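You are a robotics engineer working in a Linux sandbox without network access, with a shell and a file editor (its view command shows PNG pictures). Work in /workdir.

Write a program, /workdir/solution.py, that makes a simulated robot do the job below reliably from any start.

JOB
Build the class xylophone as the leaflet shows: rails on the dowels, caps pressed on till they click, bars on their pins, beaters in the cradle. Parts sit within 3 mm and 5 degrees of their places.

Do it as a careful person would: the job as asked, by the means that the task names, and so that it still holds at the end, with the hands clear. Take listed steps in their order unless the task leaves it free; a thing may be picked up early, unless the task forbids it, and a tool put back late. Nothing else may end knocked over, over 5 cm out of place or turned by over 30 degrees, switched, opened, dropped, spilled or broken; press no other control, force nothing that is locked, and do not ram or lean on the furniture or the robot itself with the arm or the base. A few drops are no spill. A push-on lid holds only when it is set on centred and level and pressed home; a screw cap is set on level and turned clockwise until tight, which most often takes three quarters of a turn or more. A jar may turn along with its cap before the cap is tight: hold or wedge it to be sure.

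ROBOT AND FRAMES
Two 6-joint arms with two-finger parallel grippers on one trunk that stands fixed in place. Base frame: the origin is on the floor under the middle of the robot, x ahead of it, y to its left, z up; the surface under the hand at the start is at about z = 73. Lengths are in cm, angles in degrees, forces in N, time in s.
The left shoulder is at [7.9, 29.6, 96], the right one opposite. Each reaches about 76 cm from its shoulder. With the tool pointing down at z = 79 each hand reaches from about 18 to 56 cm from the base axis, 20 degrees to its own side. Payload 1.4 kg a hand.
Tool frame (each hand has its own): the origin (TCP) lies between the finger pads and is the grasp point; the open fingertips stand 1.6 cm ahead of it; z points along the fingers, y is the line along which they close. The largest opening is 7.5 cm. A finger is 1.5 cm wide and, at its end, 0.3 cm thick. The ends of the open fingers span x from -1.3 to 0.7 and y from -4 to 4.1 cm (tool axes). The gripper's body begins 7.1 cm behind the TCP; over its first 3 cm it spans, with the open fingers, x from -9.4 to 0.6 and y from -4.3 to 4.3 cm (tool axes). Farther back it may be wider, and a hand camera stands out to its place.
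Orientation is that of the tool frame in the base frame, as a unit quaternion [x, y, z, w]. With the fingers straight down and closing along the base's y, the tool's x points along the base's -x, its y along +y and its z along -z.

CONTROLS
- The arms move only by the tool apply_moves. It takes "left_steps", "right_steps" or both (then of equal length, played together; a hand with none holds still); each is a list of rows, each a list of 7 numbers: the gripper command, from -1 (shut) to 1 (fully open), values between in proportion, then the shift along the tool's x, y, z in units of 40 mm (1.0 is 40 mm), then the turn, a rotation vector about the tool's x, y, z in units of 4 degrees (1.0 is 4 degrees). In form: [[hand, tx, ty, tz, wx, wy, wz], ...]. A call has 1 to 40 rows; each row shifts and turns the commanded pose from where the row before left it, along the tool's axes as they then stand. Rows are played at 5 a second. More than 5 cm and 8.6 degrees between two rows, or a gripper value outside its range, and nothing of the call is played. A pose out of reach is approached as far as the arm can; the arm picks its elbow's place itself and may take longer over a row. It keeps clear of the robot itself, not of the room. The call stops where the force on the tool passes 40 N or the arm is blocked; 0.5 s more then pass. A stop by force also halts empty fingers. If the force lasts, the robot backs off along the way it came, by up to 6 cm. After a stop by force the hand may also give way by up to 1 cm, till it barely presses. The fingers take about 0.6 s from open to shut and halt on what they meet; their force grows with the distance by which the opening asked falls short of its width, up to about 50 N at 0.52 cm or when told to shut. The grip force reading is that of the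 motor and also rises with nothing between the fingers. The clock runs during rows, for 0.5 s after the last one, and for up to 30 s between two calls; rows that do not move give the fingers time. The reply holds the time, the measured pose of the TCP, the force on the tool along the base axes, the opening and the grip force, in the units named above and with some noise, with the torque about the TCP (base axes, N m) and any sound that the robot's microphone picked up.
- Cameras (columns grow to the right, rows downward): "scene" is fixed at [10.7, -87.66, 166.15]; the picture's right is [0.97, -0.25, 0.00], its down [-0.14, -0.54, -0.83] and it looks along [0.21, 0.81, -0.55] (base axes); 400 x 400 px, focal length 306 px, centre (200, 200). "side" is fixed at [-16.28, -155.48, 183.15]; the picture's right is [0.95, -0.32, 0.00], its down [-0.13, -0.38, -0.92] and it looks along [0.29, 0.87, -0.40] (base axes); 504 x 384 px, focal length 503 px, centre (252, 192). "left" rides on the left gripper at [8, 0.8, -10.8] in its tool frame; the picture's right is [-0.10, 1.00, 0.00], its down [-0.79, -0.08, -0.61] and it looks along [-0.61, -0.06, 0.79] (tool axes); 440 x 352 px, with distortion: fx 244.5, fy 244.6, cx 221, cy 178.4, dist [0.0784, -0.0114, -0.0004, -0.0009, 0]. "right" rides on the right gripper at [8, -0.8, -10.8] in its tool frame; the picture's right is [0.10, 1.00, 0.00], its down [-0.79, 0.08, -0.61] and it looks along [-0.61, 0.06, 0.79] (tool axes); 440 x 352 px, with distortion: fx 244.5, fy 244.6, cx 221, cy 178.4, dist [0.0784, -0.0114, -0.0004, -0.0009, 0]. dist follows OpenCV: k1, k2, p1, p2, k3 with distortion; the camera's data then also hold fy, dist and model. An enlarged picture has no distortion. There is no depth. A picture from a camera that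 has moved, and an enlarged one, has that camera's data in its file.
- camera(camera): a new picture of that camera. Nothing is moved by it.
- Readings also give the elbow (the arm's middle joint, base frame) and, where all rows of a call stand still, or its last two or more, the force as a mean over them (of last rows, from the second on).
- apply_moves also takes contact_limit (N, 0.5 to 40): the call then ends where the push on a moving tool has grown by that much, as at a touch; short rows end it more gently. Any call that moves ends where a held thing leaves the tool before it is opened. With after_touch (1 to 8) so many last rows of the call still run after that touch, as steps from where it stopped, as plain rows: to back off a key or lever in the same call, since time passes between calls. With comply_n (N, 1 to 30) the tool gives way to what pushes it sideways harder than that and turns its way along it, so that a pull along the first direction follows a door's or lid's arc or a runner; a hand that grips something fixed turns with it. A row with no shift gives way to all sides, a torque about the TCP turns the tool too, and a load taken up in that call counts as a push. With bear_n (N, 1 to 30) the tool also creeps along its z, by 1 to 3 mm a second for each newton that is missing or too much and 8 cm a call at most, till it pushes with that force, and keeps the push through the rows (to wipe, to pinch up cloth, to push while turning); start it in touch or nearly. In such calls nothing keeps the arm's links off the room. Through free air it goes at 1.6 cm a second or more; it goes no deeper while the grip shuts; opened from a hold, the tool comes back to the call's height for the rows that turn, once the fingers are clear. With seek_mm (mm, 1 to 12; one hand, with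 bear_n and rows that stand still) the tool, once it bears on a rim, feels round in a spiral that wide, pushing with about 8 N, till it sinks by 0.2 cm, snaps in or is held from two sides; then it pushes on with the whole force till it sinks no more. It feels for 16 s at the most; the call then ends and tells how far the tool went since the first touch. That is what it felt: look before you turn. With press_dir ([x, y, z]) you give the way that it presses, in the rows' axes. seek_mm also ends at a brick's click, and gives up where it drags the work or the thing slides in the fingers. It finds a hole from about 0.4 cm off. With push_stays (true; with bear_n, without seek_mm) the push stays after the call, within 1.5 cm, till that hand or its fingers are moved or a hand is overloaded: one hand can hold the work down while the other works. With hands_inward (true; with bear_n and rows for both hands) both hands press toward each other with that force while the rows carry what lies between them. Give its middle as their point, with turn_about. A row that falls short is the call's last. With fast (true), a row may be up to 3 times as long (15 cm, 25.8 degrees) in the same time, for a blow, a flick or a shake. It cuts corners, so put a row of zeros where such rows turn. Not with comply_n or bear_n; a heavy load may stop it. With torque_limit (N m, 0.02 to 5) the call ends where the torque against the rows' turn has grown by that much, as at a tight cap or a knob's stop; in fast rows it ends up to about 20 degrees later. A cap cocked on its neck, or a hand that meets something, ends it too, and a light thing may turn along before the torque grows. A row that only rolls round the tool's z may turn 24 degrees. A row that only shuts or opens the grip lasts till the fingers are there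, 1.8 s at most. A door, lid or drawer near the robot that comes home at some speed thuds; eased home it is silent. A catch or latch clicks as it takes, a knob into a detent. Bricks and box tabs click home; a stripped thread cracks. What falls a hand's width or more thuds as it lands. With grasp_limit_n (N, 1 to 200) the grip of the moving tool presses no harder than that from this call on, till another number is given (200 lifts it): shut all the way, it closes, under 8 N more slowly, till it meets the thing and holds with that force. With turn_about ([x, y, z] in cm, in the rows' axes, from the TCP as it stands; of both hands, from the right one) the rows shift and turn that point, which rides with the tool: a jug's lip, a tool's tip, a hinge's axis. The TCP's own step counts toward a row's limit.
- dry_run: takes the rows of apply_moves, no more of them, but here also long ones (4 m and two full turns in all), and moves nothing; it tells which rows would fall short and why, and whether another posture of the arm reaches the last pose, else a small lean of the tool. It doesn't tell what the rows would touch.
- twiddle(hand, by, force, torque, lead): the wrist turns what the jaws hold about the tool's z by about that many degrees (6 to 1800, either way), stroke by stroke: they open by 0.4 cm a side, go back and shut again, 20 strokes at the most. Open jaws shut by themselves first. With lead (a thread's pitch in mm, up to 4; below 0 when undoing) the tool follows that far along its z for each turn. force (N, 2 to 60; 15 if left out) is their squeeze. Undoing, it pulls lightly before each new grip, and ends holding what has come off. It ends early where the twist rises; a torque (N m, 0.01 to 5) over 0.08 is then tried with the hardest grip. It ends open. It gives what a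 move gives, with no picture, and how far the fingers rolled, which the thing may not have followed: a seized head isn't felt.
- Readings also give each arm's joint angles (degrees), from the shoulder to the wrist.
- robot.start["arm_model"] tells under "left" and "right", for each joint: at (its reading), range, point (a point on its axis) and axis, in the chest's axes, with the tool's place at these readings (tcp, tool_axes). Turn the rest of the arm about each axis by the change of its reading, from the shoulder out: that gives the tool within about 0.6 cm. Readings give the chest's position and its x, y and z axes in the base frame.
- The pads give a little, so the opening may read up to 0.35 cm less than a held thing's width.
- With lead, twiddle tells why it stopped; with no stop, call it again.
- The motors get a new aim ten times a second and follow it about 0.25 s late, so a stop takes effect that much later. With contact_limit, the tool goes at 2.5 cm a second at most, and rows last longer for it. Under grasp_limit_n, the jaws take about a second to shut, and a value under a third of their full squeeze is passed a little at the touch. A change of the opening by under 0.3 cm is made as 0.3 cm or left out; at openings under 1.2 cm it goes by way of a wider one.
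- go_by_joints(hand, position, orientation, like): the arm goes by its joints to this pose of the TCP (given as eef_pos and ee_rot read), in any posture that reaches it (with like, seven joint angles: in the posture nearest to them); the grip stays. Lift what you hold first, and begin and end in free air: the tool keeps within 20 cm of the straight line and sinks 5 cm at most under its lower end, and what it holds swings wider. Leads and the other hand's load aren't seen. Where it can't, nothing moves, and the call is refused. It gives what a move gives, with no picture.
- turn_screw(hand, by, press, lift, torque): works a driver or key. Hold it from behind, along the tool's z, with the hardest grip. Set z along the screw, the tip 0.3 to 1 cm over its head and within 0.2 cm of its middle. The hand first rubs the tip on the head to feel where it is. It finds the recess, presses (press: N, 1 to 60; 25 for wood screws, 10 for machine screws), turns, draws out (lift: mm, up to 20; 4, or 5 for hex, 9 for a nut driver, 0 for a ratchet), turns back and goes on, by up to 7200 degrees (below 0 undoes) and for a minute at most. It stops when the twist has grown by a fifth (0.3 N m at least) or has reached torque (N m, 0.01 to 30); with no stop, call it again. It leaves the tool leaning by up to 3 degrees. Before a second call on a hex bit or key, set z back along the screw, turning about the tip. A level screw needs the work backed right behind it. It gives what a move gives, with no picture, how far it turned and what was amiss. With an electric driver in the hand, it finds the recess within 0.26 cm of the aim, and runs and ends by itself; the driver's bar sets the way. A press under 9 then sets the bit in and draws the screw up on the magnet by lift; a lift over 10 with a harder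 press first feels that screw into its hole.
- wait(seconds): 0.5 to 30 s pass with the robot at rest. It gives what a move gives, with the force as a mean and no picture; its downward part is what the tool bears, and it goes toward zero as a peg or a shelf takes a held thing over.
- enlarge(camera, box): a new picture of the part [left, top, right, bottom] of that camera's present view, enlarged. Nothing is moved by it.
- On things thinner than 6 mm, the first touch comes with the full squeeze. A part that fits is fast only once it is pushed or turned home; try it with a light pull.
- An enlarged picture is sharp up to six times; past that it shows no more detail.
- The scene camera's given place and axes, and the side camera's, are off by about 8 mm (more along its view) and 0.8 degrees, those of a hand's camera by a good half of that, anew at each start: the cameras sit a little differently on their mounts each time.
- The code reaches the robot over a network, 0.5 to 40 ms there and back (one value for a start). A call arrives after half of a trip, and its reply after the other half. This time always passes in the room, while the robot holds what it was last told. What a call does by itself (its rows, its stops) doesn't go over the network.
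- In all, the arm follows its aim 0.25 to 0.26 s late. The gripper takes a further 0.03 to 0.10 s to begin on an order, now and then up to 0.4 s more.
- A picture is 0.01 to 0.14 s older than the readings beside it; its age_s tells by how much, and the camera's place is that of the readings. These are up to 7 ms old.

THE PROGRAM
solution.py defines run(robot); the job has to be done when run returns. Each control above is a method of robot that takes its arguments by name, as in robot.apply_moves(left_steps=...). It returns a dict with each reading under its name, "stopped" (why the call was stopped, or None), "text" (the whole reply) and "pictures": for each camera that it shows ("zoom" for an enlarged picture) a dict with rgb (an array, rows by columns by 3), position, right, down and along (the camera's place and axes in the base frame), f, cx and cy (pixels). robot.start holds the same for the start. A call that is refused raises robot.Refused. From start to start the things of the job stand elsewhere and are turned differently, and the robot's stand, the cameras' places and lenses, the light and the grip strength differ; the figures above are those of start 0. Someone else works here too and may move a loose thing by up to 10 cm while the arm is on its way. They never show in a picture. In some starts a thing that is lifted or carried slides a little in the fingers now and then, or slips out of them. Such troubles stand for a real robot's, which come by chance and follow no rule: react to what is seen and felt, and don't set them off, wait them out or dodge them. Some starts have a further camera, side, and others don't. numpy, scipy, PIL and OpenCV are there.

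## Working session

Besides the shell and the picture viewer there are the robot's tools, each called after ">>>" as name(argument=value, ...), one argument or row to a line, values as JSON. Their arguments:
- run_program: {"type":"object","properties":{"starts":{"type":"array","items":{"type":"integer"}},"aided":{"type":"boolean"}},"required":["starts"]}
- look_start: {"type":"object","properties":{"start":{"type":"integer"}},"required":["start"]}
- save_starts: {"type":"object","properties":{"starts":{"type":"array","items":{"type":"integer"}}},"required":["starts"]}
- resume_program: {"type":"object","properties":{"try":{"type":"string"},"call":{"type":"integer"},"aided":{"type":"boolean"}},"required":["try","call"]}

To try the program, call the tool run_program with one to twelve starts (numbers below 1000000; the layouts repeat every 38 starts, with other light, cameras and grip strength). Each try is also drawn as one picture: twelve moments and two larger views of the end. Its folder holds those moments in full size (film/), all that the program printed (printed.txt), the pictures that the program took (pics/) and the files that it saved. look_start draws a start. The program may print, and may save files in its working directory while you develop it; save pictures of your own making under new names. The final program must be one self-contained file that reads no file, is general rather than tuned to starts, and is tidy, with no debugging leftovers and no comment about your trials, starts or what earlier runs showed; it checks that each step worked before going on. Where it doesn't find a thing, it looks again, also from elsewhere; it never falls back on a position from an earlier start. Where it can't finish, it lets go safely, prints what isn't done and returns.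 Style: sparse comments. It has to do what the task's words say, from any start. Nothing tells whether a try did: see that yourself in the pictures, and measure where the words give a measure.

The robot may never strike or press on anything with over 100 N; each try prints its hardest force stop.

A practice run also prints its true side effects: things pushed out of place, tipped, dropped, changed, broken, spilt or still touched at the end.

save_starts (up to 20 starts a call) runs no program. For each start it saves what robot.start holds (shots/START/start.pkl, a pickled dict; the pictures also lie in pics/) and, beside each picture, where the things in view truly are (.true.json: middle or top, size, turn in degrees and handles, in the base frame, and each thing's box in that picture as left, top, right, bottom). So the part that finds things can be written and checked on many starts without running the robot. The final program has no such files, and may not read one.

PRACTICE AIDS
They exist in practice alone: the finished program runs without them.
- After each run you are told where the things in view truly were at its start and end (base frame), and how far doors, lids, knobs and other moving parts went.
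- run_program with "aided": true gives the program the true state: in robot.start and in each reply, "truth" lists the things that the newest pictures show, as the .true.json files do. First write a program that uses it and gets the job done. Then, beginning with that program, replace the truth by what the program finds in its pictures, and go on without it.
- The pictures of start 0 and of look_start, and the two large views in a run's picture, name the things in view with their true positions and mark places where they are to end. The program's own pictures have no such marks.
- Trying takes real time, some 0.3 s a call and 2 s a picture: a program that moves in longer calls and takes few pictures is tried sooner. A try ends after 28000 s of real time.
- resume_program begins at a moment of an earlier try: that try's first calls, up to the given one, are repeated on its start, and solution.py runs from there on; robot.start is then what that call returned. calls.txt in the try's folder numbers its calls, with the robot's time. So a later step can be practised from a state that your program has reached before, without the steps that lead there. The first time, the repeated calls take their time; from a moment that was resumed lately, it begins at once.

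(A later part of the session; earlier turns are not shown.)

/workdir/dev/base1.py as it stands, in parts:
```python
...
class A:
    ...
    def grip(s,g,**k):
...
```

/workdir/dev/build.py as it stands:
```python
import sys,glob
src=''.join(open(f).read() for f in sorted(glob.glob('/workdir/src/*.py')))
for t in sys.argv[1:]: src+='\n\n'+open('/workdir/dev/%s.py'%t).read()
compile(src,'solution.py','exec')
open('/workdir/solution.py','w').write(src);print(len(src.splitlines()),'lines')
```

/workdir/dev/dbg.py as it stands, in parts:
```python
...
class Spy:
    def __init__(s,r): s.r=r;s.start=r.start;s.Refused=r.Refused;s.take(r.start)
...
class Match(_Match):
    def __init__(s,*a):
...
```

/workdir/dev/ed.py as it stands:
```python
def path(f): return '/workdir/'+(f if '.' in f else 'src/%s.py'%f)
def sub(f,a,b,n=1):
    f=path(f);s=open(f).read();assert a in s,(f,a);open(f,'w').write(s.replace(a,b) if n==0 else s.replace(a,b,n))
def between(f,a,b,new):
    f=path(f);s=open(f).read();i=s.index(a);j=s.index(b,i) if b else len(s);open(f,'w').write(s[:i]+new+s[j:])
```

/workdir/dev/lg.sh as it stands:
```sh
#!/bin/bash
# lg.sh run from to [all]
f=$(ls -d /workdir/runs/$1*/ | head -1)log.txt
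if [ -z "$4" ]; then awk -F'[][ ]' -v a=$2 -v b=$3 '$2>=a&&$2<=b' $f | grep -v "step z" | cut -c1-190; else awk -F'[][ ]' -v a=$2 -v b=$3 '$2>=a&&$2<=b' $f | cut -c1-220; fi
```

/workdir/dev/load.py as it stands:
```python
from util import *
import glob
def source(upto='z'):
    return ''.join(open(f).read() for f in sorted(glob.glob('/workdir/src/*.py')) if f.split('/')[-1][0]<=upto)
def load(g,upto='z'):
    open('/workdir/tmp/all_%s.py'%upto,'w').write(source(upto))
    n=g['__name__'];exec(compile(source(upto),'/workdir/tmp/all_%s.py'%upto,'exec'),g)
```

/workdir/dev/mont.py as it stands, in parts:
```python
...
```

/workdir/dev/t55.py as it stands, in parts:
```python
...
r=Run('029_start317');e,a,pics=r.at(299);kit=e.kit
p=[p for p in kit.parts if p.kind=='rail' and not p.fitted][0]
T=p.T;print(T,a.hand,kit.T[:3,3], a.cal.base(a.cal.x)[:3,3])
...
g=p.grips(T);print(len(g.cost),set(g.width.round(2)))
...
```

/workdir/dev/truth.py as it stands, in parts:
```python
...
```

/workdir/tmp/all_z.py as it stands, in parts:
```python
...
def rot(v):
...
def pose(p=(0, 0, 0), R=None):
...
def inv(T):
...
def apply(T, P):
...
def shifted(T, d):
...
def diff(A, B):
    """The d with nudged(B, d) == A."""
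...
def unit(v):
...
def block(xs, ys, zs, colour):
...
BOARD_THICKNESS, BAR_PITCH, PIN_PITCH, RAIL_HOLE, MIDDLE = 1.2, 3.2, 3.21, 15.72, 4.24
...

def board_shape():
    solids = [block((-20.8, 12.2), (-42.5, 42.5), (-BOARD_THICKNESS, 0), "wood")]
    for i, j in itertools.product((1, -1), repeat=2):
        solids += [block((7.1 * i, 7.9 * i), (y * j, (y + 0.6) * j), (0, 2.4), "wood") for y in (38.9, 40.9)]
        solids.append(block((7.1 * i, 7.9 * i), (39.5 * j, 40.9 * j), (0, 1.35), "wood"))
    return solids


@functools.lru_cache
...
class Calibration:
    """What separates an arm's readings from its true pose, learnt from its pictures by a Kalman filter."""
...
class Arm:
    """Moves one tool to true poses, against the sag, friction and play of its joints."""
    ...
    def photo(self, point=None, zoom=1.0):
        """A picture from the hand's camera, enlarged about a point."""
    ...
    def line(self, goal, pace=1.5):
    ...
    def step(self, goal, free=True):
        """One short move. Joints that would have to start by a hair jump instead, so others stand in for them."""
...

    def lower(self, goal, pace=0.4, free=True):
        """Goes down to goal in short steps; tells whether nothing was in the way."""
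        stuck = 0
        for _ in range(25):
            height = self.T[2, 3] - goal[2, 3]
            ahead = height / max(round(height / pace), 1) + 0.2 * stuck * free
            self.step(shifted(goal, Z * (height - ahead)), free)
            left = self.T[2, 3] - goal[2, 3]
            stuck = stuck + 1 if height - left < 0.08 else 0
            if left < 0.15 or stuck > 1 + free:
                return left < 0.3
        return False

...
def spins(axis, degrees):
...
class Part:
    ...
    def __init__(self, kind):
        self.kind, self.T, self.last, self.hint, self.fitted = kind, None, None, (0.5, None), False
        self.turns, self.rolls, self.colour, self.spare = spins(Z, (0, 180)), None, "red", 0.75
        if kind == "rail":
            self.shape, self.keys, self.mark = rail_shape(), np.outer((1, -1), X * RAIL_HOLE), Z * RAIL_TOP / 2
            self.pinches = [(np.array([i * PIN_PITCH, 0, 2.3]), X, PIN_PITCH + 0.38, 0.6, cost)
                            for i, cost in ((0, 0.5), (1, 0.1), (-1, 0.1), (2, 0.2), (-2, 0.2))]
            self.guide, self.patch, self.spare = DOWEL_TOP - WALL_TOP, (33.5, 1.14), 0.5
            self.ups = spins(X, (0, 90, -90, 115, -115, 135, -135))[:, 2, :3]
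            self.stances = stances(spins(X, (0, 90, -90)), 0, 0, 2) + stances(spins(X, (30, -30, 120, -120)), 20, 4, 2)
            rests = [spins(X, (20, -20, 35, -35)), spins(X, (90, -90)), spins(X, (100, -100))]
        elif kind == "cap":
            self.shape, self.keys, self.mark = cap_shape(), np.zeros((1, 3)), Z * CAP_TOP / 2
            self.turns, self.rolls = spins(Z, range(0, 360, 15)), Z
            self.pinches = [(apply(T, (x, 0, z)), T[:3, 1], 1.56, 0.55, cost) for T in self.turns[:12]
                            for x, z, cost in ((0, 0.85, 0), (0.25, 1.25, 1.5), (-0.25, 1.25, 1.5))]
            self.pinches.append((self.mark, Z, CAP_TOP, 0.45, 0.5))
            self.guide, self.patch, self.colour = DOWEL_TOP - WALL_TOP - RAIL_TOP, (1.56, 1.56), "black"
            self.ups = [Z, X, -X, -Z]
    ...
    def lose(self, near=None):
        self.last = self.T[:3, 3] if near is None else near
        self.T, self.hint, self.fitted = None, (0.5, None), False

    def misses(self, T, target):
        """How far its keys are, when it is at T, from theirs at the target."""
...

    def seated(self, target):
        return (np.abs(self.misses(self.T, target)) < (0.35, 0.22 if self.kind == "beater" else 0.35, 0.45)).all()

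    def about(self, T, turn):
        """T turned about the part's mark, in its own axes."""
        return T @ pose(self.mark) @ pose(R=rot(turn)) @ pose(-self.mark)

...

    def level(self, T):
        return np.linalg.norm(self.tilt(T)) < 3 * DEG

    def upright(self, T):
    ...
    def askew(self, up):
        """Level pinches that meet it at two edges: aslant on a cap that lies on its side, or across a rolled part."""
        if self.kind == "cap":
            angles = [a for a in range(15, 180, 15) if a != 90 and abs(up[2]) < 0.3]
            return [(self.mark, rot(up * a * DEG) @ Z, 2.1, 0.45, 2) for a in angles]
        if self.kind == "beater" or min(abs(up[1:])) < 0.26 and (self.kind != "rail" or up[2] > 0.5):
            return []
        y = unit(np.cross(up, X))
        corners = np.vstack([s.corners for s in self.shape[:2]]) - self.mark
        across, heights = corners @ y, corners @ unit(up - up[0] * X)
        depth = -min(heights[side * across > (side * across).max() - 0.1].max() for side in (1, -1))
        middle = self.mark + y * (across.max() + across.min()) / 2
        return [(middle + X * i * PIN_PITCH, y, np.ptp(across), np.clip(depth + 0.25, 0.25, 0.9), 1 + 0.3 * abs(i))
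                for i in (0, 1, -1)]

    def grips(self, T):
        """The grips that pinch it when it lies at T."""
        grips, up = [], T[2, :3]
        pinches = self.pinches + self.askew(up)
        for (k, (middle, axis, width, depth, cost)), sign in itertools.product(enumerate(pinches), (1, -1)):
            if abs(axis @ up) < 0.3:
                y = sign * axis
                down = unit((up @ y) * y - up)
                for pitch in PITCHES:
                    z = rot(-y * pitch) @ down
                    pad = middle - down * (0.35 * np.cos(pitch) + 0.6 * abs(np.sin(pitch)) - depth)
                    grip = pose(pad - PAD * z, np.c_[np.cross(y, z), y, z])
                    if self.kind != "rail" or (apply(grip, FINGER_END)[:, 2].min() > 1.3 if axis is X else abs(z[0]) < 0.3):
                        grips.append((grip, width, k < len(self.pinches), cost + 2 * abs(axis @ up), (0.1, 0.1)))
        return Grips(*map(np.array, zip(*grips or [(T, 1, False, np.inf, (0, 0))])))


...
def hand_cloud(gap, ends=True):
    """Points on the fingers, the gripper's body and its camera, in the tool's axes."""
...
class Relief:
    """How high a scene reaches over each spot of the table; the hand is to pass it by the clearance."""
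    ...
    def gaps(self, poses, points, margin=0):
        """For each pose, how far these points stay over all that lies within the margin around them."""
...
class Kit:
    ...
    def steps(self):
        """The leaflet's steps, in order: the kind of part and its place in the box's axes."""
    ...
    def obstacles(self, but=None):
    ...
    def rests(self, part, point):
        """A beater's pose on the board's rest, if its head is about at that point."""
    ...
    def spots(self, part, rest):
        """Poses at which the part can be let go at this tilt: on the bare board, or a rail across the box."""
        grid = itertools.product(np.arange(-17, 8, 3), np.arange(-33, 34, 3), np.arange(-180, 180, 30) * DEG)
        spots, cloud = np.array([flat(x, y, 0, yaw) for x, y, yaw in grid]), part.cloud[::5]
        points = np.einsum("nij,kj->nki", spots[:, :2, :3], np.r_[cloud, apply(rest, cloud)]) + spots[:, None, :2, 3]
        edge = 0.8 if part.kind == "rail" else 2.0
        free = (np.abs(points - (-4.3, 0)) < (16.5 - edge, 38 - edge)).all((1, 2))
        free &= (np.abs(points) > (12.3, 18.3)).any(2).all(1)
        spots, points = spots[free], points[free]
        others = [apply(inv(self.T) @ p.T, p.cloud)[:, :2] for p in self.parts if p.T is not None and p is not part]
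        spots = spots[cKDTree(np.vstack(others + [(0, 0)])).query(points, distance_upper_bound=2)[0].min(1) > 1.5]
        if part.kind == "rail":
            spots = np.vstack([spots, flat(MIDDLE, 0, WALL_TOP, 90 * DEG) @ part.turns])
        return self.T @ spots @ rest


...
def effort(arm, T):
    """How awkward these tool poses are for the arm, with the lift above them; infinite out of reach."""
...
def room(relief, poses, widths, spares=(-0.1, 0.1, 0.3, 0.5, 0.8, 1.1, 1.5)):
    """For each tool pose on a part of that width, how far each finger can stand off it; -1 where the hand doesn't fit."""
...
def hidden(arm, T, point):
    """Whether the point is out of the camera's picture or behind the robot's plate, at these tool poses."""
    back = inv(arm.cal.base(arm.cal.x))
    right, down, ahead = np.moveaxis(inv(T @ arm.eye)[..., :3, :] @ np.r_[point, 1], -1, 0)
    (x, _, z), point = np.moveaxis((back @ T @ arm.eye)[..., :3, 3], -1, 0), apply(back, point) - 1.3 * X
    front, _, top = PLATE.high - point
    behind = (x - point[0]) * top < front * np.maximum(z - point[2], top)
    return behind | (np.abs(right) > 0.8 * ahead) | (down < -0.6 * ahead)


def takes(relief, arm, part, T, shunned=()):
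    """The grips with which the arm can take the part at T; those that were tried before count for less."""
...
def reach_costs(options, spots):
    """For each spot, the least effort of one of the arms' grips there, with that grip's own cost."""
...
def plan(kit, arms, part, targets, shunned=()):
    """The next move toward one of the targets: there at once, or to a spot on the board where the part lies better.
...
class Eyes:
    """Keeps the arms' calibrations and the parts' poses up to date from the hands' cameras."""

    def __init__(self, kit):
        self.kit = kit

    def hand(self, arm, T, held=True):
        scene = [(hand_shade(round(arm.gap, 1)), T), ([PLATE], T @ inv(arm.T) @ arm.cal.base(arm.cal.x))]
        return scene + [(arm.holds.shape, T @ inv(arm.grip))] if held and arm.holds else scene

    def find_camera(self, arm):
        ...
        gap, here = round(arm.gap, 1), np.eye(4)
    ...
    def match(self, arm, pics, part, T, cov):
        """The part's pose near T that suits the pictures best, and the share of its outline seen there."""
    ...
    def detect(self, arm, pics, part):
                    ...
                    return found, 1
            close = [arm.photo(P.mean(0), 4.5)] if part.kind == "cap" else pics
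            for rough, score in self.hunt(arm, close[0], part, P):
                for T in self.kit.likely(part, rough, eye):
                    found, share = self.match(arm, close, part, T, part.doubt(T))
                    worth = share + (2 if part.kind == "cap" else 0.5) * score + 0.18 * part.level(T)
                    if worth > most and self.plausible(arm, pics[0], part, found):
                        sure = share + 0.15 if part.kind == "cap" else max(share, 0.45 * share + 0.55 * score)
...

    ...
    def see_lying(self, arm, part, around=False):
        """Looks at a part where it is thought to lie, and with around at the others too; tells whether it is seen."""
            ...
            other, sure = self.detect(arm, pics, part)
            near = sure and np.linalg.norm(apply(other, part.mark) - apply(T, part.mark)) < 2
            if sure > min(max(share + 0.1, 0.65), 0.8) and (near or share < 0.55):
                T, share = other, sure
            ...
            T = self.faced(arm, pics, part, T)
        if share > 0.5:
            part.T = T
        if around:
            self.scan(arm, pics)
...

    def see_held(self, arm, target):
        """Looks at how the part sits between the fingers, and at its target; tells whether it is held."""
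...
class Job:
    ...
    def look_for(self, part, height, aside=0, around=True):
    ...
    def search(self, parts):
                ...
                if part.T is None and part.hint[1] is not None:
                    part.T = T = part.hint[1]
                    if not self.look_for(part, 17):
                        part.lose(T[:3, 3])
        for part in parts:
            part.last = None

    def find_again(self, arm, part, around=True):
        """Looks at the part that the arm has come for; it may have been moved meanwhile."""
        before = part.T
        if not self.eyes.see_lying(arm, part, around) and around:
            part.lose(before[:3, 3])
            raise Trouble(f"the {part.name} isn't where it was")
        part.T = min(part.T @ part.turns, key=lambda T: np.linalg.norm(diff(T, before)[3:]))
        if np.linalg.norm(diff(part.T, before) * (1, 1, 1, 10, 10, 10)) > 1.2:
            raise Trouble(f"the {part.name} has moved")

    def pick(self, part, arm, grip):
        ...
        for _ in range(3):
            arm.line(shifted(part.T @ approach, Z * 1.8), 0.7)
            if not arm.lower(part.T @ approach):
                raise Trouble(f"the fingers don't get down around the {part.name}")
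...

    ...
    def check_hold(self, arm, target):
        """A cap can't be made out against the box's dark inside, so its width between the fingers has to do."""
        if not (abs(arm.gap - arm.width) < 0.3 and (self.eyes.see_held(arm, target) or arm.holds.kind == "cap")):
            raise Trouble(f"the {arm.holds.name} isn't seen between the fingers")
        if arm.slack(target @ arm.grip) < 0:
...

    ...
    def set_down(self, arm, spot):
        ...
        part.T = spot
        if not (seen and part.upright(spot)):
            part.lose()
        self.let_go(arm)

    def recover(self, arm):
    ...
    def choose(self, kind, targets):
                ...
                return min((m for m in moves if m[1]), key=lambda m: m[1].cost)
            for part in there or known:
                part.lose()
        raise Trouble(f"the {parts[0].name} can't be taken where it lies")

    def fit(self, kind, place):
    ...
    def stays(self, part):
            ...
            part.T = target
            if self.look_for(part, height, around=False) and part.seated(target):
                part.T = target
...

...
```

View /workdir/tmp/a.png

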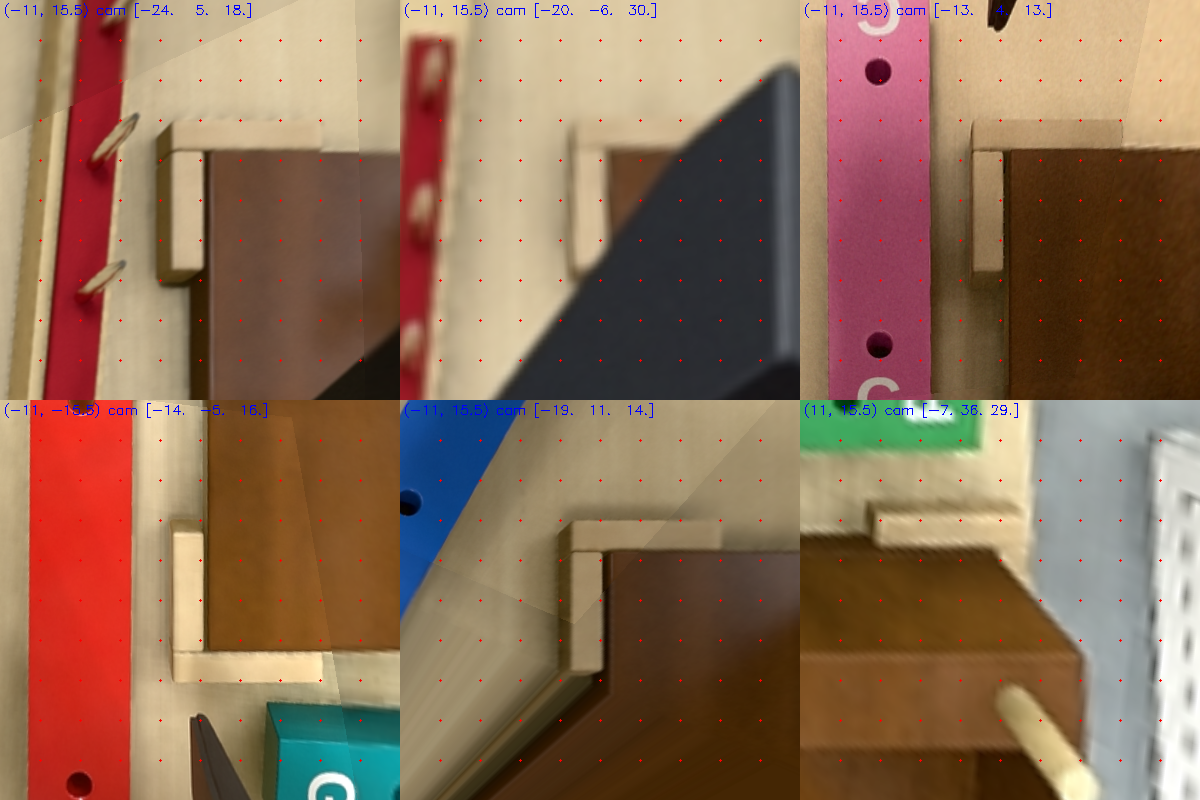

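```bash
cd /workdir && bash dev/lg.sh 029_start333 685 740 | grep -E "see |PICK|TROUB" | cut -c1-140; bash dev/lg.sh 029_start333 1008 1112 | grep -E "see |PICK|TROUB|bear|fingers" | cut -c1-140; python3 dev/mont.py tmp/m.jpg 2 0.9 runs/029_start333/v0986_lying_blue.jpg runs/029_start333/v1045_lying_purple.jpg
```

```text
[687 800]   see lying blue 1 [0.99]  [-0.17 -0.04  0.19] [0.08 0.38 0.1 ] box [ 4.07 -4.84  5.61] tilt 0.4 
[687 800] PICK purple right at [ 44.82 -36.56  74.2 ] up [-0. -0.  1.] pitch 10 yaw -0 cost 0.1 open 2.5+1.5 to [ 46.24 -14.    79.62] up [0
[693 806]   see lying purple 1 [1.0]  [-0.02  0.    0.02] [0.02 0.18 0.44] box [  2.79 -30.56   0.03] tilt 0.2 
[702 813]   see lying purple 1 [0.96]  [-0.06 -0.08 -0.02] [ 0.01  0.02 -0.13] box [  2.73 -30.64   0.01] tilt 0.2 
[709 822]   see held purple 1 [0.89] [-0.02  0.    0.04] [ 0.02  0.19 -0.02] box [ 4.11 -7.9   9.17] tilt 0.4
[718 828]   see held purple 1 [0.91] [-0.03  0.    0.05] [-0.01  0.3  -0.02] box [ 3.95 -8.15  7.21] tilt 1.1
[729 836]   see held purple 1 [0.92] [-0.    0.    0.01] [ 0.02  0.04 -0.  ] box [ 4.2  -8.02  5.6 ] tilt 0.4
[735 842]   see lying purple 1 [0.96]  [-0.08  0.02  0.21] [0.04 0.4  0.08] box [ 4.16 -7.98  5.63] tilt 0.4 
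[735 842] PICK pink left at [47.51 15.82 74.2 ] up [-0.  0.  1.] pitch 10 yaw 10 cost 2.2 open 2.5+1.5 to [28.  12.  74.2] up [0. 0. 1.] cpu
[1008 1153]   see lying blue 1 [0.87]  [ 0.1  -0.   -0.12] [-0.01 -0.22 -0.09] box [ 4.15 -4.68  5.54] tilt 0.6 
[1009 1154]   fingers 0.00 -> 2.39
[1015 1159]   see held blue 1 [0.8, 0.8, 0.8] [ 0.04  0.   -0.02] [-0.1  -0.57 -0.1 ] box [ 4.24 -4.83  8.79] tilt 0.6
[1021 1163]   see held blue 1 [0.93] [-0.03  0.    0.04] [-0.    0.51  0.  ] box [ 4.2  -4.8   7.67] tilt 0.6
[1027 1169]      bear [-0. -0. -3.] [ 45.77 -10.87  82.76] F [-1.18 -0.78  0.67] gap 2.39 
[1033 1172]   see held blue 1 [0.94] [-0.01  0.    0.02] [0.04 0.16 0.01] box [ 4.15 -4.85  5.53] tilt 0.7
[1034 1174]   fingers 2.89 -> 2.90
[1036 1178]   fingers 6.00 -> 5.98
[1039 1179]   see lying blue 1 [0.96]  [-0.16 -0.02  0.22] [0.07 0.54 0.11] box [ 4.08 -4.82  5.64] tilt 0.5 
[1041 1182]   fingers 7.50 -> 7.50
[1045 1184]   see lying purple 1 [0.71]  [-0.31 -0.14  0.87] [0.78 3.92 0.1 ] box [ 3.93 -8.14  6.29] tilt 4.0 
[1050 1189]   see lying purple 1 [0.64]  [-0.14 -0.14  0.61] [ 0.01  0.19 -0.06] box [ 4.1  -8.14  6.03] tilt 0.2 
[1050 1189] PICK purple right at [ 46.1  -14.14  80.23] up [ 0. -0.  1.] pitch 10 yaw -0 cost 1.7 open 2.5+0.3 to [ 46.24 -14.    79.62] up 
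[1051 1192]   fingers 2.83 -> 2.83
[1056 1196]   see lying purple 1 [0.94]  [-0.13  0.01 -0.21] [-0.02  0.46 -0.07] box [ 3.97 -8.13  5.82] tilt 0.7 
[1067 1205]   see lying purple 1 [0.87]  [ 0.25 -0.   -0.25] [ 0.03  0.06 -0.02] box [ 4.22 -8.14  5.57] tilt 0.7 
[1068 1207]   fingers 0.00 -> 2.37
[1074 1212]   see held purple 1 [0.84] [ 0.05  0.   -0.06] [-0.04 -0.33 -0.26] box [ 3.95 -7.98  8.48] tilt 0.5
[1079 1214]   see held purple 1 [0.91] [-0.02  0.    0.03] [ 0.03  0.17 -0.05] box [ 4.19 -8.02  7.75] tilt 0.8
[1089 1221]   see held purple 1 [0.94] [-0.02  0.    0.02] [0.03 0.17 0.01] box [ 4.18 -8.04  5.59] tilt 0.5
[1090 1223]   fingers 2.87 -> 2.88
[1092 1226]   fingers 6.00 -> 5.96
[1095 1227]   see lying purple 1 [0.91]  [-0.12 -0.01  0.21] [0.09 0.44 0.06] box [ 4.12 -8.01  5.63] tilt 0.5 
[1097 1231]   fingers 7.50 -> 7.48
[1101 1233]   see lying pink 1 [0.87]  [ 0.08 -0.1   0.13] [0.11 0.24 0.06] box [  4.32 -11.3    5.55] tilt 0.3 
[1106 1238]   see lying beater 1 [0.97]  [0.12 0.02 0.01] [ 0.19  0.   -0.01] box [-5.86  0.02  2.66] tilt 10.0 
[1111 1242]   see lying beater 1 [1.0]  [-0.13  0.08  0.08] [-0.07 -0.   -0.1 ] box [-9.31  0.08  2.73] tilt 10.0 
```

View /workdir/tmp/m.jpg

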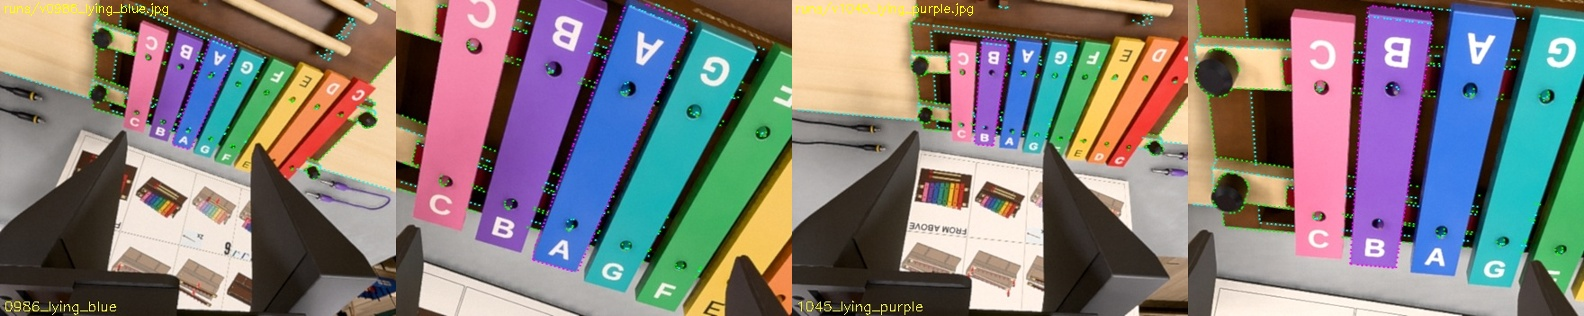

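```bash
cd /workdir/dev && cat > e.py <<'EOF'
from ed import *
sub('b_model','''        solids.append(block((7.1 * i, 7.9 * i), (39.5 * j, 40.9 * j), (0, 1.35), "wood"))
''','''        solids.append(block((7.1 * i, 7.9 * i), (39.5 * j, 40.9 * j), (0, 1.35), "wood"))
        solids.append(block((10.93 * i, 11.69 * i), (13.75 * j, 16.76 * j), (0, 0.7), "wood"))
        solids.append(block((7.98 * i, 11.69 * i), (16.76 * j, 17.51 * j), (0, 0.7), "wood"))
''')
sub('b_model','def board_shape():\n','def board_shape():\n    """The board, with the rests for the beaters and the stops at the box\'s corners."""\n')
between('e_kit','    def seated(self, target):','    def about(','''    def seated(self, target, lift=0.45):
        """Pins and dowels leave no room for small misses, but a beater can lie anywhere along its notches."""
        miss = self.misses(self.T, target)
        return (np.abs(miss[:, :2]) < ((0.45, 0.22) if self.kind == "beater" else 0.6)).all() and miss[:, 2].max() < lift

''')
sub('h_job','around=False) and part.seated(target):','around=False) and part.seated(target, 0.9):')
sub('h_job','''        part.T = min(part.T @ part.turns, key=lambda T: np.linalg.norm(diff(T, before)[3:]))
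''','')
sub('g_eyes','''            near = sure and np.linalg.norm(apply(other, part.mark) - apply(T, part.mark)) < 2
''','''            near = sure and np.linalg.norm(apply(other, part.cloud) - apply(T, part.mark), axis=1).min() < 1.3
''')
sub('g_eyes','''        if share > 0.5:
            part.T = T
        if around:''','''        if share > 0.5:
            part.T = min(T @ part.turns, key=lambda T: np.linalg.norm(diff(T, part.T)[3:]))
        if around:''')
sub('h_job','''        """A cap can't be made out against the box's dark inside, so its width between the fingers has to do."""
        if not (abs(arm.gap - arm.width) < 0.3 and (self.eyes.see_held(arm, target) or arm.holds.kind == "cap")):
''','''        """A cap doesn't show against the box, nor a beater against the board; there the fingers' gap has to do."""
        faint = arm.holds.kind in ("cap", "beater")
        if not (abs(arm.gap - arm.width) < 0.3 and (self.eyes.see_held(arm, target) or faint)):
''')
sub('f_plan','''    """Whether the point is out of the camera's picture or behind the robot's plate, at these tool poses."""''',
'''    """Whether the point is out of the camera's picture, or behind the hand or the robot's plate, at these poses."""''')
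sub('f_plan','(down < -0.6 * ahead)','(np.abs(down + 0.19 * ahead) > 0.41 * ahead)')
# ghosts
sub('g_eyes','''    def __init__(self, kit):
        self.kit = kit
''','''    def __init__(self, kit):
        self.kit, self.vain = kit, []
''')
sub('g_eyes','''    """Keeps the arms' calibrations and the parts' poses up to date from the hands' cameras."""''',
'''    """Keeps the arms' calibrations and the parts' poses up to date from the hands' cameras.

    vain lists the kinds of parts and the spots at which one seemed to lie, but didn't from close by.
    """''')
sub('g_eyes','''            close = [arm.photo(P.mean(0), 4.5)] if part.kind == "cap" else pics
''','''            close = [arm.photo(P.mean(0), 4.5)] if part.kind == "cap" else pics
            doubt = sum(0.15 for kind, spot in self.vain if kind == part.kind and np.linalg.norm(spot - P.mean(0)) < 2)
''')
sub('g_eyes','''                    found, share = self.match(arm, close, part, T, part.doubt(T))
''','''                    found, share = self.match(arm, close, part, T, part.doubt(T))
                    share -= doubt
''')
sub('h_job','''            part.lose(before[:3, 3])
            raise''','''            part.lose(before[:3, 3])
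            self.eyes.vain.append((part.kind, apply(before, part.mark)))
            raise''')
# inverted rail
sub('e_kit','spins(X, (100, -100))]','spins(X, (100, -100)),\n                     spins(X, (130, -130))]')
sub('e_kit','''        """Level pinches that meet it at two edges: aslant on a cap that lies on its side, or across a rolled part."""''',
'''        """Further pinches: aslant on a cap that lies on its side, across a rolled part, on an upturned rail's flanks."""''')
sub('e_kit','''        return [(middle + X * i * PIN_PITCH, y, np.ptp(across), np.clip(depth + 0.25, 0.25, 0.9), 1 + 0.3 * abs(i))
                for i in (0, 1, -1)]''','''        ways = [(middle, y, np.ptp(across), np.clip(depth + 0.25, 0.25, 0.9))]
        ways += [(self.mark, Y, 1.8, 0.1)] * (self.kind == "rail" and bool(up[2] < -0.6))
        return [(middle + X * i * PIN_PITCH, *way, 1 + 0.3 * abs(i)) for middle, *way in ways for i in (0, 1, -1)]''')
sub('e_kit','            if abs(axis @ up) < 0.3:\n','            if abs(axis @ up) < 0.3 or k >= len(self.pinches):\n')
sub('d_arm','''    def lower(self, goal, pace=0.4, free=True):
        """Goes down to goal in short steps; tells whether nothing was in the way."""''','''    def lower(self, goal, pace=0.4, free=True, up=Z):
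        """Goes down to goal in short steps, from the side of up; tells whether nothing was in the way."""''')
sub('d_arm','self.step(shifted(goal, Z * (height - ahead)), free)','self.step(shifted(goal, up / up[2] * (height - ahead)), free)')
sub('h_job','''            arm.line(shifted(part.T @ approach, Z * 1.8), 0.7)
            if not arm.lower(part.T @ approach):''','''            goal = part.T @ approach
            up = unit(Z - goal[:3, 1] * goal[2, 1])
            arm.line(shifted(goal, up * 1.8), 0.7)
            if not arm.lower(goal, up=up):''')
EOF
python3 e.py; grep -n "lower" dbg.py mock.py | head; cd .. && python3 dev/build.py dbg && cd dev && cat >> t55.py <<'EOF'
b=Arm.__new__(Arm);b.side=1;b.hand='left';b.cal=Calibration(1);b.eye=a.eye;b.cal.x=[x for x in r.snaps if x['side']==1][-1]['cal'][0]
ef=effort(b,T@g.pose);print('left',np.isfinite(ef).sum(),(np.isfinite(ef)&(fr.min(1)>-1)).sum())
for lw in (2,):
    kit.leeway=lw;t0=time.time();m=plan(kit,[a,b],p,kit.T@list(kit.steps())[1][1]@p.turns)
    print(lw,'%.0fs'%(time.time()-t0),m and (m.cost,m.arm.hand,m.grip.width,m.grip.spares,(p.T@m.grip.pose)[:3,2],m.target[:3,3],m.target[2,:3]))
EOF
sed -i 's/\[:12\]:/[:5]:/' t55.py; python3 t55.py | tail -9
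```

```text
1983 lines
114 {np.float64(1.8), np.float64(2.09), np.float64(3.59)}
w 1.80 sq 0 cost 2.7 eff 5.3 room [1.5 0.5] slack 10.0 10.2 [ 22.03 -21.23  75.18] [-0.68 -0.26 -0.68] [ 0.18 -0.97  0.18] [ 37.  54.  15.  68. -13. -67.]
w 1.80 sq 0 cost 2.4 eff 5.3 room [1.5 0.5] slack 9.8 10.1 [ 22.02 -18.02  75.19] [-0.68 -0.26 -0.68] [ 0.18 -0.97  0.18] [ 41.  56.   9.  71. -16. -64.]
w 1.80 sq 0 cost 2.7 eff 3.1 room [1.5 0.3] slack 9.6 9.8 [ 22.01 -21.34  75.17] [-0.7  -0.17 -0.7 ] [ 0.12 -0.98  0.12] [ 34.  52.  17.  66. -16. -68.]
w 1.80 sq 0 cost 2.7 eff 5.3 room [-1. -1.] slack 9.6 9.7 [ 22.03 -21.88  75.18] [-0.68  0.26 -0.68] [0.18 0.97 0.18] [  4.  46.  35.  54. -18.  91.]
w 1.80 sq 0 cost 2.4 eff 5.3 room [0.5 1.5] slack 9.5 9.7 [ 22.02 -18.67  75.19] [-0.68  0.26 -0.68] [0.18 0.97 0.18] [ 11.  46.  34.  53. -23.  96.]
42 41
left 0 0
2 1s None
```

```bash
cd /workdir/dev && cat >> t55.py <<'EOF'
relief=Relief(kit.obstacles(p),.6);opt=[(a,takes(relief,a,p,p.T))];print(len(opt[0][1].cost))
for rest in p.rests[-1]:
    sp=kit.spots(p,rest);rc=reach_costs(opt,sp);print(rest[2,:3],len(sp),np.isfinite(rc).sum(),np.sort(rc)[:3])
    for k in np.argsort(rc)[:3]:
        G=opt[0][1];ef=effort(a,sp[k]@G.pose);j=ef.argmin();P=sp[k]@G.pose[j];print(apply(inv(kit.T),sp[k][:3,3]),ef[j],room(relief,P[None],1.8,[.1]),P[:3,2])
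        c=hand_cloud(2.8,False);gp=relief.gaps(P,c[:,None],.5);print('   ',gp.min(),c[gp.argmin()])
EOF
python3 t55.py | tail -15
```

```text
[[ -0.     0.71  -0.71  21.3 ]
 [  1.     0.    -0.   -18.35]
 [  0.    -0.71  -0.71  74.46]
 [  0.     0.     0.     1.  ]] right [ 44.5 -13.   74.2] [ 1.74 -2.03 -0.38]
114 {np.float64(1.8), np.float64(2.09), np.float64(3.59)}
w 1.80 sq 0 cost 2.7 eff 5.3 room [1.5 0.5] slack 10.0 10.2 [ 22.03 -21.23  75.18] [-0.68 -0.26 -0.68] [ 0.18 -0.97  0.18] [ 37.  54.  15.  68. -13. -67.]
w 1.80 sq 0 cost 2.4 eff 5.3 room [1.5 0.5] slack 9.8 10.1 [ 22.02 -18.02  75.19] [-0.68 -0.26 -0.68] [ 0.18 -0.97  0.18] [ 41.  56.   9.  71. -16. -64.]
w 1.80 sq 0 cost 2.7 eff 3.1 room [1.5 0.3] slack 9.6 9.8 [ 22.01 -21.34  75.17] [-0.7  -0.17 -0.7 ] [ 0.12 -0.98  0.12] [ 34.  52.  17.  66. -16. -68.]
w 1.80 sq 0 cost 2.7 eff 5.3 room [-1. -1.] slack 9.6 9.7 [ 22.03 -21.88  75.18] [-0.68  0.26 -0.68] [0.18 0.97 0.18] [  4.  46.  35.  54. -18.  91.]
w 1.80 sq 0 cost 2.4 eff 5.3 room [0.5 1.5] slack 9.5 9.7 [ 22.02 -18.67  75.19] [-0.68  0.26 -0.68] [0.18 0.97 0.18] [ 11.  46.  34.  53. -23.  96.]
42 41
left 0 0
2 1s None
0
[ 0.    0.77 -0.64] 20 0 [inf inf inf]Traceback (most recent call last):
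  File "/workdir/dev/t55.py", line 21, in <module>
    G=opt[0][1];ef=effort(a,sp[k]@G.pose);j=ef.argmin();P=sp[k]@G.pose[j];print(apply(inv(kit.T),sp[k][:3,3]),ef[j],room(relief,P[None],1.8,[.1]),P[:3,2])
                                            ~~~~~~~~~^^
ValueError: attempt to get argmin of an empty sequence
```

```bash
cd /workdir/dev && sed -i 's/for lw in (2,):/for lw in (1,0):/; s/relief=Relief(kit.obstacles(p),.6);opt/relief=Relief(kit.obstacles(p),.0);opt/' t55.py; cat >> t55.py <<'EOF'
G=opt[0][1];P=T@G.pose[G.cost.argmin()];c=hand_cloud(2.8,False);gp=relief.gaps(P,c[:,None],.5);print('pick',gp.min(),c[gp.argmin()],apply(inv(kit.T)@P,c[gp.argmin()]))
EOF
python3 t55.py | tail -18
```

```text
1 1s (np.float64(14.109576683999002), 'right', np.float64(1.8), array([0.5 , 0.15]), array([-0.7 , -0.09, -0.7 ]), array([ 46.92, -13.  ,  80.1 ]), array([ 0.  ,  0.77, -0.64]))
0 1s (np.float64(13.99233968476946), 'right', np.float64(1.8), array([0.5 , 0.15]), array([-0.7 ,  0.09, -0.7 ]), array([ 46.92, -13.  ,  80.1 ]), array([ 0.  ,  0.77, -0.64]))
41
[ 0.    0.77 -0.64] 20 7 [ 9.99 11.15 11.22]
[ 2.42 -0.    5.9 ] 3.598622494727788 [[0.1 0.1]] [ 0.77 -0.   -0.64]
    1.8694923275701996 [ 0.62  2.62 -2.15]
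[-15.18   0.     1.9 ] 4.460053419429133 [[-1. -1.]] [-0.74  0.26 -0.62]
    -1.590843502088802 [-9.4  5.  -7. ]
[-15.18   3.     1.9 ] 4.459633477997637 [[-1. -1.]] [-0.74  0.26 -0.62]
    -1.590843502088802 [-9.4  5.  -7. ]
[ 0.   -0.77 -0.64] 20 6 [10.1  11.2  11.27]
[ 2.42 -0.    5.9 ] 3.598002514218123 [[0.1 0.1]] [ 0.77  0.   -0.64]
    1.8688516810435516 [ 0.62  2.62 -2.15]
[-15.18   0.     1.9 ] 4.4620488547613695 [[-1. -1.]] [-0.74  0.26 -0.62]
    -1.579255074508822 [-9.4  5.  -7. ]
[-15.18   3.     1.9 ] 4.461543805838162 [[-1. -1.]] [-0.74  0.26 -0.62]
    -1.579255074508822 [-9.4  5.  -7. ]
pick 0.28295281162006347 [ 0.62 -2.28 -1.4 ] [-19.95  -6.19   0.28]
```

```bash
cd /workdir/dev && cat > e.py <<'EOF'
from ed import *
sub('e_kit','''        if part.kind == "rail":
            spots = np.vstack(''','''        if part.kind == "rail" and rest[2, 2] > -0.3:
            spots = np.vstack(''')
EOF
python3 e.py; python3 t55.py | tail -18 | head -8; sed -n 1,200p mock.py | grep -n "settle\|def put" | head
```

```text
1 1s (np.float64(15.345119229655328), 'right', np.float64(1.8), array([0.5 , 0.15]), array([-0.7 , -0.17, -0.7 ]), array([29.32, -7.  , 76.1 ]), array([ 0.  ,  0.77, -0.64]))
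0 1s (np.float64(15.345119229655328), 'right', np.float64(1.8), array([0.5 , 0.15]), array([-0.7 , -0.17, -0.7 ]), array([29.32, -7.  , 76.1 ]), array([ 0.  ,  0.77, -0.64]))
41
[ 0.    0.77 -0.64] 18 6 [11.15 11.22 11.35]
[-15.18   0.     1.9 ] 4.460053419429133 [[-1. -1.]] [-0.74  0.26 -0.62]
    -1.590843502088802 [-9.4  5.  -7. ]
[-15.18   3.     1.9 ] 4.459633477997637 [[-1. -1.]] [-0.74  0.26 -0.62]
    -1.590843502088802 [-9.4  5.  -7. ]
65:                        low=p.cloud[(p.cloud@p.T[2,:3]).argmin()];p.T=p.T@pose(low)@pose(R=rot(tl))@pose(-low);print('MOCK settles',p.kind,p.T[2,:3].round(2))
95:    def put(i,x,y,yaw,axis=X,deg=0,z=0):
```

```bash
cd /workdir/dev && cat > e.py <<'EOF'
from ed import *
sub('h_job','''            for part in there or known:
                part.lose()
''','''            for part in there or known:
                if not self.look_for(part, 15):
                    self.eyes.disprove(part)
''')
sub('h_job','''        before = part.T
        if not self.eyes.see_lying(arm, part, around) and around:
            part.lose(before[:3, 3])
            self.eyes.vain.append((part.kind, apply(before, part.mark)))
''','''        before = part.T
        if not self.eyes.see_lying(arm, part, around) and around:
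            self.eyes.disprove(part)
''')
sub('h_job','''                    part.T = T = part.hint[1]
                    if not self.look_for(part, 17):
                        part.lose(T[:3, 3])
''','''                    part.T = part.hint[1]
                    if not self.look_for(part, 17):
                        self.eyes.disprove(part)
''')
sub('g_eyes','''    def hand(self, arm, T, held=True):''','''    def disprove(self, part):
        if part.T is not None:
            part.lose()
        self.vain.append((part.kind, part.last))

    def hand(self, arm, T, held=True):''')
sub('e_kit','self.last = self.T[:3, 3] if near is None else near','self.last = apply(self.T, self.mark) if near is None else near')
EOF
python3 e.py; grep -n "lose" dbg.py | head -5; cd .. && python3 dev/build.py dbg && cd dev && (python3 mock.py 13 "put(0,-16,3,90,X,135,0)" > ../tmp/m13.txt 2>&1 & python3 mock.py 5 > ../tmp/m5.txt 2>&1; wait); tail -n 6 ../tmp/m13.txt ../tmp/m5.txt | cut -c1-400
```

```text
102:@wrapm(Part,'lose')
104:    log('LOSE',s.kind);STATE['notes'].append('lose '+s.kind);old(s,*a)
1988 lines
==> ../tmp/m13.txt <==
Not finished: the rail isn't found. Still to be fitted: rail, rail, cap, cap, cap, cap, red bar, orange bar, yellow bar, green bar, teal bar, blue bar, purple bar, pink bar, beater, beater.
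lose rail rai@214 lose rail [379 rail isn't found] | looks 70 real 78
not in place: ['rail', 'rail', 'cap', 'cap', 'cap', 'cap', 'red', 'orange', 'yellow', 'green', 'teal', 'blue', 'purple', 'pink', 'beater', 'beater']

==> ../tmp/m5.txt <==
MOCK hand hits right [47.82 -4.25 82.  ]
rai@79 rai@123 cap@169 cap@210 cap@252 cap@294 red@336 set0 ora@407 yel@451 gre@496 tea@541 blu@587 pur@632 pin@677 set0 bea@751 bea@793 set2 | looks 12 real 114
not in place: []
```

```bash
cd /workdir/dev && cat > e.py <<'EOF'
from ed import *
sub('e_kit','(0, 90, -90, 115, -115, 135, -135)','(0, 90, -90, 113, -113, 135, -135)')
sub('e_kit','''    def level(self, T):''','''    def settled(self, T):
        """Where it comes to lie when it is let go at T on a flat top."""
        pivot, up = pose(self.cloud[(self.cloud @ T[2, :3]).argmin()]), T[2, :3]
        turns = [unit(np.cross(other, up)) * np.arccos(min(other @ up, 1)) for other in self.ups]
        poses = [T @ pivot @ pose(R=rot(turn)) @ inv(pivot) for turn in sorted(turns, key=np.linalg.norm)]
        return next((P for P in poses if apply(P, self.mark)[2] < apply(T, self.mark)[2] + 0.01), T)

    def level(self, T):''')
sub('h_job','''        if not (seen and part.upright(spot)):
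            part.lose()
''','''        if not (seen and part.upright(spot)):
            part.lose()
            part.hint = 0.65, part.settled(spot)
''')
EOF
python3 e.py; cd .. && python3 dev/build.py dbg; sed -n '/^class Match/,/^def /p' src/c_vision.py | head -75; sed -n 55,70p dev/mock.py | cut -c1-220;  sed -n 95,99p dev/mock.py | cut -c1-220
```

```text
1996 lines
class Match:
    """Moves a group of bodies rigidly about a pivot till its edges lie on those in the pictures.

    shift is the result, as for nudged; info is what the pictures alone tell about it;
    share is the part of the expected edge that was seen, and count the number of points on it.
    """

    def __init__(self, pics, camera, group, others, pivot, cov, carried=()):
        self.pics, self.view, self.group, self.others = pics, inv(camera), group, others
        self.pivot, self.carried = pose(pivot), carried
        self.shift, self.info, self.share, self.count = np.zeros(6), np.zeros((6, 6)), 0.0, 0
        self.cov = cov
        if self.search():
            for reach, stride in ((8, 2), (7, 1), (5, 1)):
                self.refine(reach, stride)

    def moved(self, T):
        return nudged(self.pivot, self.shift) @ inv(self.pivot) @ T

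    def edges(self, spacing):
        group = [(s, self.view @ self.moved(T)) for s, T in self.group]
        others = [(s, self.view @ T) for s, T in self.others]
        others += [(s, self.view @ self.moved(T)) for s, T in self.carried]
        pivot = apply(self.view, self.pivot[:3, 3] + self.shift[:3])
        for pic in self.pics:
            P, normal, step = outline(pic, group, others, spacing)
            if len(P):
                yield pic, P, normal, step, lever(pic, P, normal, self.view[:3, :3], pivot)

    def search(self):
        """Draws shifts from the prior, in narrowing rounds, and keeps the one that most edges agree with."""
        tables, levers, reach = [], [], 30
        for pic, P, normal, step, J in self.edges(7):
            spread = np.sqrt(np.einsum("ni,ij,nj->n", J, self.cov, J))
            stride = np.clip(3 * np.percentile(spread, 80) / reach, 1, 6)
            tables.append(np.minimum(edge_scores(pic, pic.project(P), normal, step, reach, stride), 0.7))
            levers.append(J / stride)
        if sum(map(len, tables)) < 8:
            return False
        thin = slice(None, None, 1 + sum(map(len, tables)) // 400)
        table, J = np.vstack(tables)[thin], np.vstack(levers)[thin]
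        rng, root, rows = np.random.default_rng(0), np.linalg.cholesky(self.cov), np.arange(len(table))
        A, draws = (J @ root).astype(np.float32), rng.normal(size=(3000, 6))
        for size, blur in ((0.35, 3.0), (0.18, 2.0), (0.09, 1.2), (0.04, 0.8), (0, 0.6)):
            soft = ndimage.gaussian_filter1d(ndimage.maximum_filter1d(table, 1 + 2 * int(blur), axis=1), blur, axis=1)
            soft[:, [0, -1]] = 0.05
            at = np.clip(np.rint(draws.astype(np.float32) @ A.T).astype(int) + reach, 0, 2 * reach)
            best = draws[np.argsort(0.002 * (draws ** 2).sum(1) - soft[rows, at].mean(1))[:20]]
            draws = np.vstack([best, np.repeat(best, 50, 0) + size * rng.normal(size=(1000, 6))])
        self.shift = root @ best[0]
        return True

    def refine(self, reach, stride):
        found = list(self.edges(4))
        if not found:
            self.info, self.share, self.count = np.zeros((6, 6)), 0.0, 0
            return
        scores = np.vstack([edge_scores(pic, pic.project(P), n, step, reach, stride) for pic, P, n, step, _ in found])
        places = np.vstack([edge_places(pic, pic.project(P), n, reach, stride) for pic, P, n, *_ in found])
        J = np.vstack([f[4] for f in found]) / stride
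        blur = np.concatenate([np.hypot(0.6 * stride, 0.012 * pic.f / P[:, 2]) for pic, P, *_ in found]) / stride
        prior, d = np.linalg.inv(self.cov), np.zeros(6)
        for width in (4, 3, 2, 1.5, 1.5, 1.2):
            at, score = nearest_edges(scores, places, J @ d, width * blur[:, None] + 1)
            miss = (at - J @ d) / blur
            weight = np.clip(score / 0.4 - 0.25, 0, 1) / (1 + (miss / width) ** 2) ** 2 / blur ** 2 / 4
            self.info = J.T @ (weight[:, None] * J)
            d = np.linalg.solve(self.info + prior, J.T @ (weight * at) - prior @ self.shift)
        self.shift = np.r_[self.shift[:3] + d[:3], rotvec(rot(d[3:]) @ rot(self.shift[3:]))]
        seen = (score > 0.15) & (np.abs(miss) < 2)
        worth = np.where(np.concatenate([f[3].any(1) for f in found]), 1, 0.3)
        self.share, self.count = seen @ worth / worth.sum(), seen @ worth


def render(pic, camera, scene):
        if a.holds:
            if o>a.gap+.15:
                p=a.holds;a.holds=None;G=s.place(p,p.T);a.gap=o
                if G is not None: p.T=shifted(G,np.r_[.3*(p.T-G)[:2,3],0])
                else:
                    tl=p.tilt(p.T)
                    if p.kind in BARS and abs(p.T[2,0])>.5: tl=unit(np.cross(Z*np.sign(p.T[2,2]),p.T[2,:3]))*np.arccos(abs(p.T[2,2]))
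                    elif p.kind in BARS and abs(p.T[2,1])<.92: tl=unit(np.cross(Z*np.sign(p.T[2,2]),p.T[2,:3]))*np.arccos(abs(p.T[2,2]))
                    else: tl=unit(tl)*np.arcsin(np.linalg.norm(tl))
                    if np.linalg.norm(tl)>.1:
                        low=p.cloud[(p.cloud@p.T[2,:3]).argmin()];p.T=p.T@pose(low)@pose(R=rot(tl))@pose(-low);print('MOCK settles',p.kind,p.T[2,:3].round(2))
                    d=s.relief.gaps(p.T,p.cloud);p.T=shifted(p.T,-Z*d)
                    if d>.5: print('MOCK drop',p.kind,d)
                s.relief=Relief(s.kit.obstacles())
            return
        for p in s.kit.parts:
    def put(i,x,y,yaw,axis=X,deg=0,z=0):
        p=kit.parts[i];p.T=kit.T@flat(x,y,z,yaw*DEG)@p.lying(pose(R=rot(axis*deg*DEG)))
    if len(sys.argv)>2: exec(sys.argv[2])
    m.relief=Relief(kit.obstacles());d='/workdir/tmp/mock%d'%k;os.system('rm -rf %s;mkdir -p %s'%(d,d));os.chdir(d)
    import runpy
```

```bash
cd /workdir/dev && (python3 mock.py 19 > ../tmp/m13.txt 2>&1 & python3 mock.py 2 "put(2,-14,22,90,Y,90,0)" > ../tmp/m5.txt 2>&1; wait); tail -n 4 ../tmp/m13.txt ../tmp/m5.txt | cut -c1-400; grep -c "hand hits" ../tmp/m13.txt ../tmp/m5.txt
```

```text
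==> ../tmp/m13.txt <==
rai@52 rai@97 cap@144 cap@186 cap@227 cap@265 [272 cap has moved] red@315 ora@359 yel@405 gre@450 set0 tea@524 blu@568 set0 pur@641 pin@685 set0 bea@757 bea@802 | looks 6 real 120
not in place: []

==> ../tmp/m5.txt <==
MOCK settles cap [-0. -0.  1.]
rai@84 rai@129 cap@174 cap@216 cap@257 set0 cap@326 set20 lose cap red@400 set0 ora@472 yel@515 gre@560 tea@605 blu@651 set180 lose blue set0 pur@759 pin@804 set0 bea@877 bea@920 set2 | looks 15 real 141
not in place: []
../tmp/m13.txt:0
../tmp/m5.txt:0
```

```bash
cd /workdir; grep -E "blue" tmp/mock2/log.txt | cut -c1-170 | head -14; grep -n "faced\|letter" dev/mock.py | cut -c1-200
```

```text
[21 5]   detect blue 0.89 box [ 2.74 35.32  1.1 ] up [ 0.  0. -1.] 
[651 558] PICK blue left at [54.24 39.32 75.3 ] up [ 0.  0. -1.] pitch 15 yaw -0 cost 12.1 open 2.5+1.5 to [43.5  36.48 75.3 ] up [ 0.  0. -1.] cpu 3
[658 568]   detect blue 1.04 box [ 2.79 35.4   0.  ] up [ 0. -0.  1.] 
[658 568]   see lying blue 1 [1.0]  [0.06 0.09 0.  ] [0.02 0.12 0.31] box [ 2.8 35.4  1.1] tilt 179.9 
[667 574]   see lying blue 1 [1.0]  [ 0.03 -0.03  0.01] [ 0.01 -0.03 -0.04] box [ 2.82 35.38  1.1 ] tilt 179.9 
[669 576] SET blue [-8.   32.48  1.1 ]
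[674 581]   see held blue 1 [0.99] [-0.01 -0.    0.01] [0.01 0.02 0.  ] box [-8.03 32.36  5.59] tilt 180.0
[680 586] LOSE blue
[687 593]   detect blue 1.04 box [-7.98 32.62 -0.  ] up [0. 0. 1.] 
[687 593] PICK blue left at [43.52 36.62 74.2 ] up [0. 0. 1.] pitch 10 yaw 0 cost 4.2 open 2.5+1.5 to [37.5 19.  74.2] up [0. 0. 1.] cpu 2
[693 597]   see lying blue 1 [1.0]  [-0.02  0.04  0.02] [-0.01  0.24  0.04] box [-8.   32.66  0.02] tilt 0.3 
[701 602]   see lying blue 1 [1.0]  [-0.01 -0.04  0.03] [-0.04  0.03 -0.1 ] box [-8.02 32.62  0.05] tilt 0.3 
[703 604] SET blue [-14.  15.   0.]
[708 610]   see held blue 1 [1.0] [-0.    0.01  0.  ] [ 0.05 -0.07  0.01] box [-14.07  14.9    4.48] tilt 0.1
```

```bash
cd /workdir/dev && cat > e.py <<'EOF'
from ed import *
sub('g_eyes','axis=1).min() < 1.3','axis=1).min() < 1.6')
EOF
python3 e.py; cd .. && python3 dev/build.py dbg && cd dev && python3 mock.py 2 2>&1 | tail -n 2 | cut -c1-300
```

```text
1996 lines
rai@52 rai@97 cap@142 cap@184 cap@226 cap@268 red@309 set0 ora@380 yel@425 gre@469 tea@514 blu@559 [566 blue bar has moved] set0 pur@638 pin@683 set0 bea@757 bea@800 set2 | looks 6 real 118
not in place: []
```

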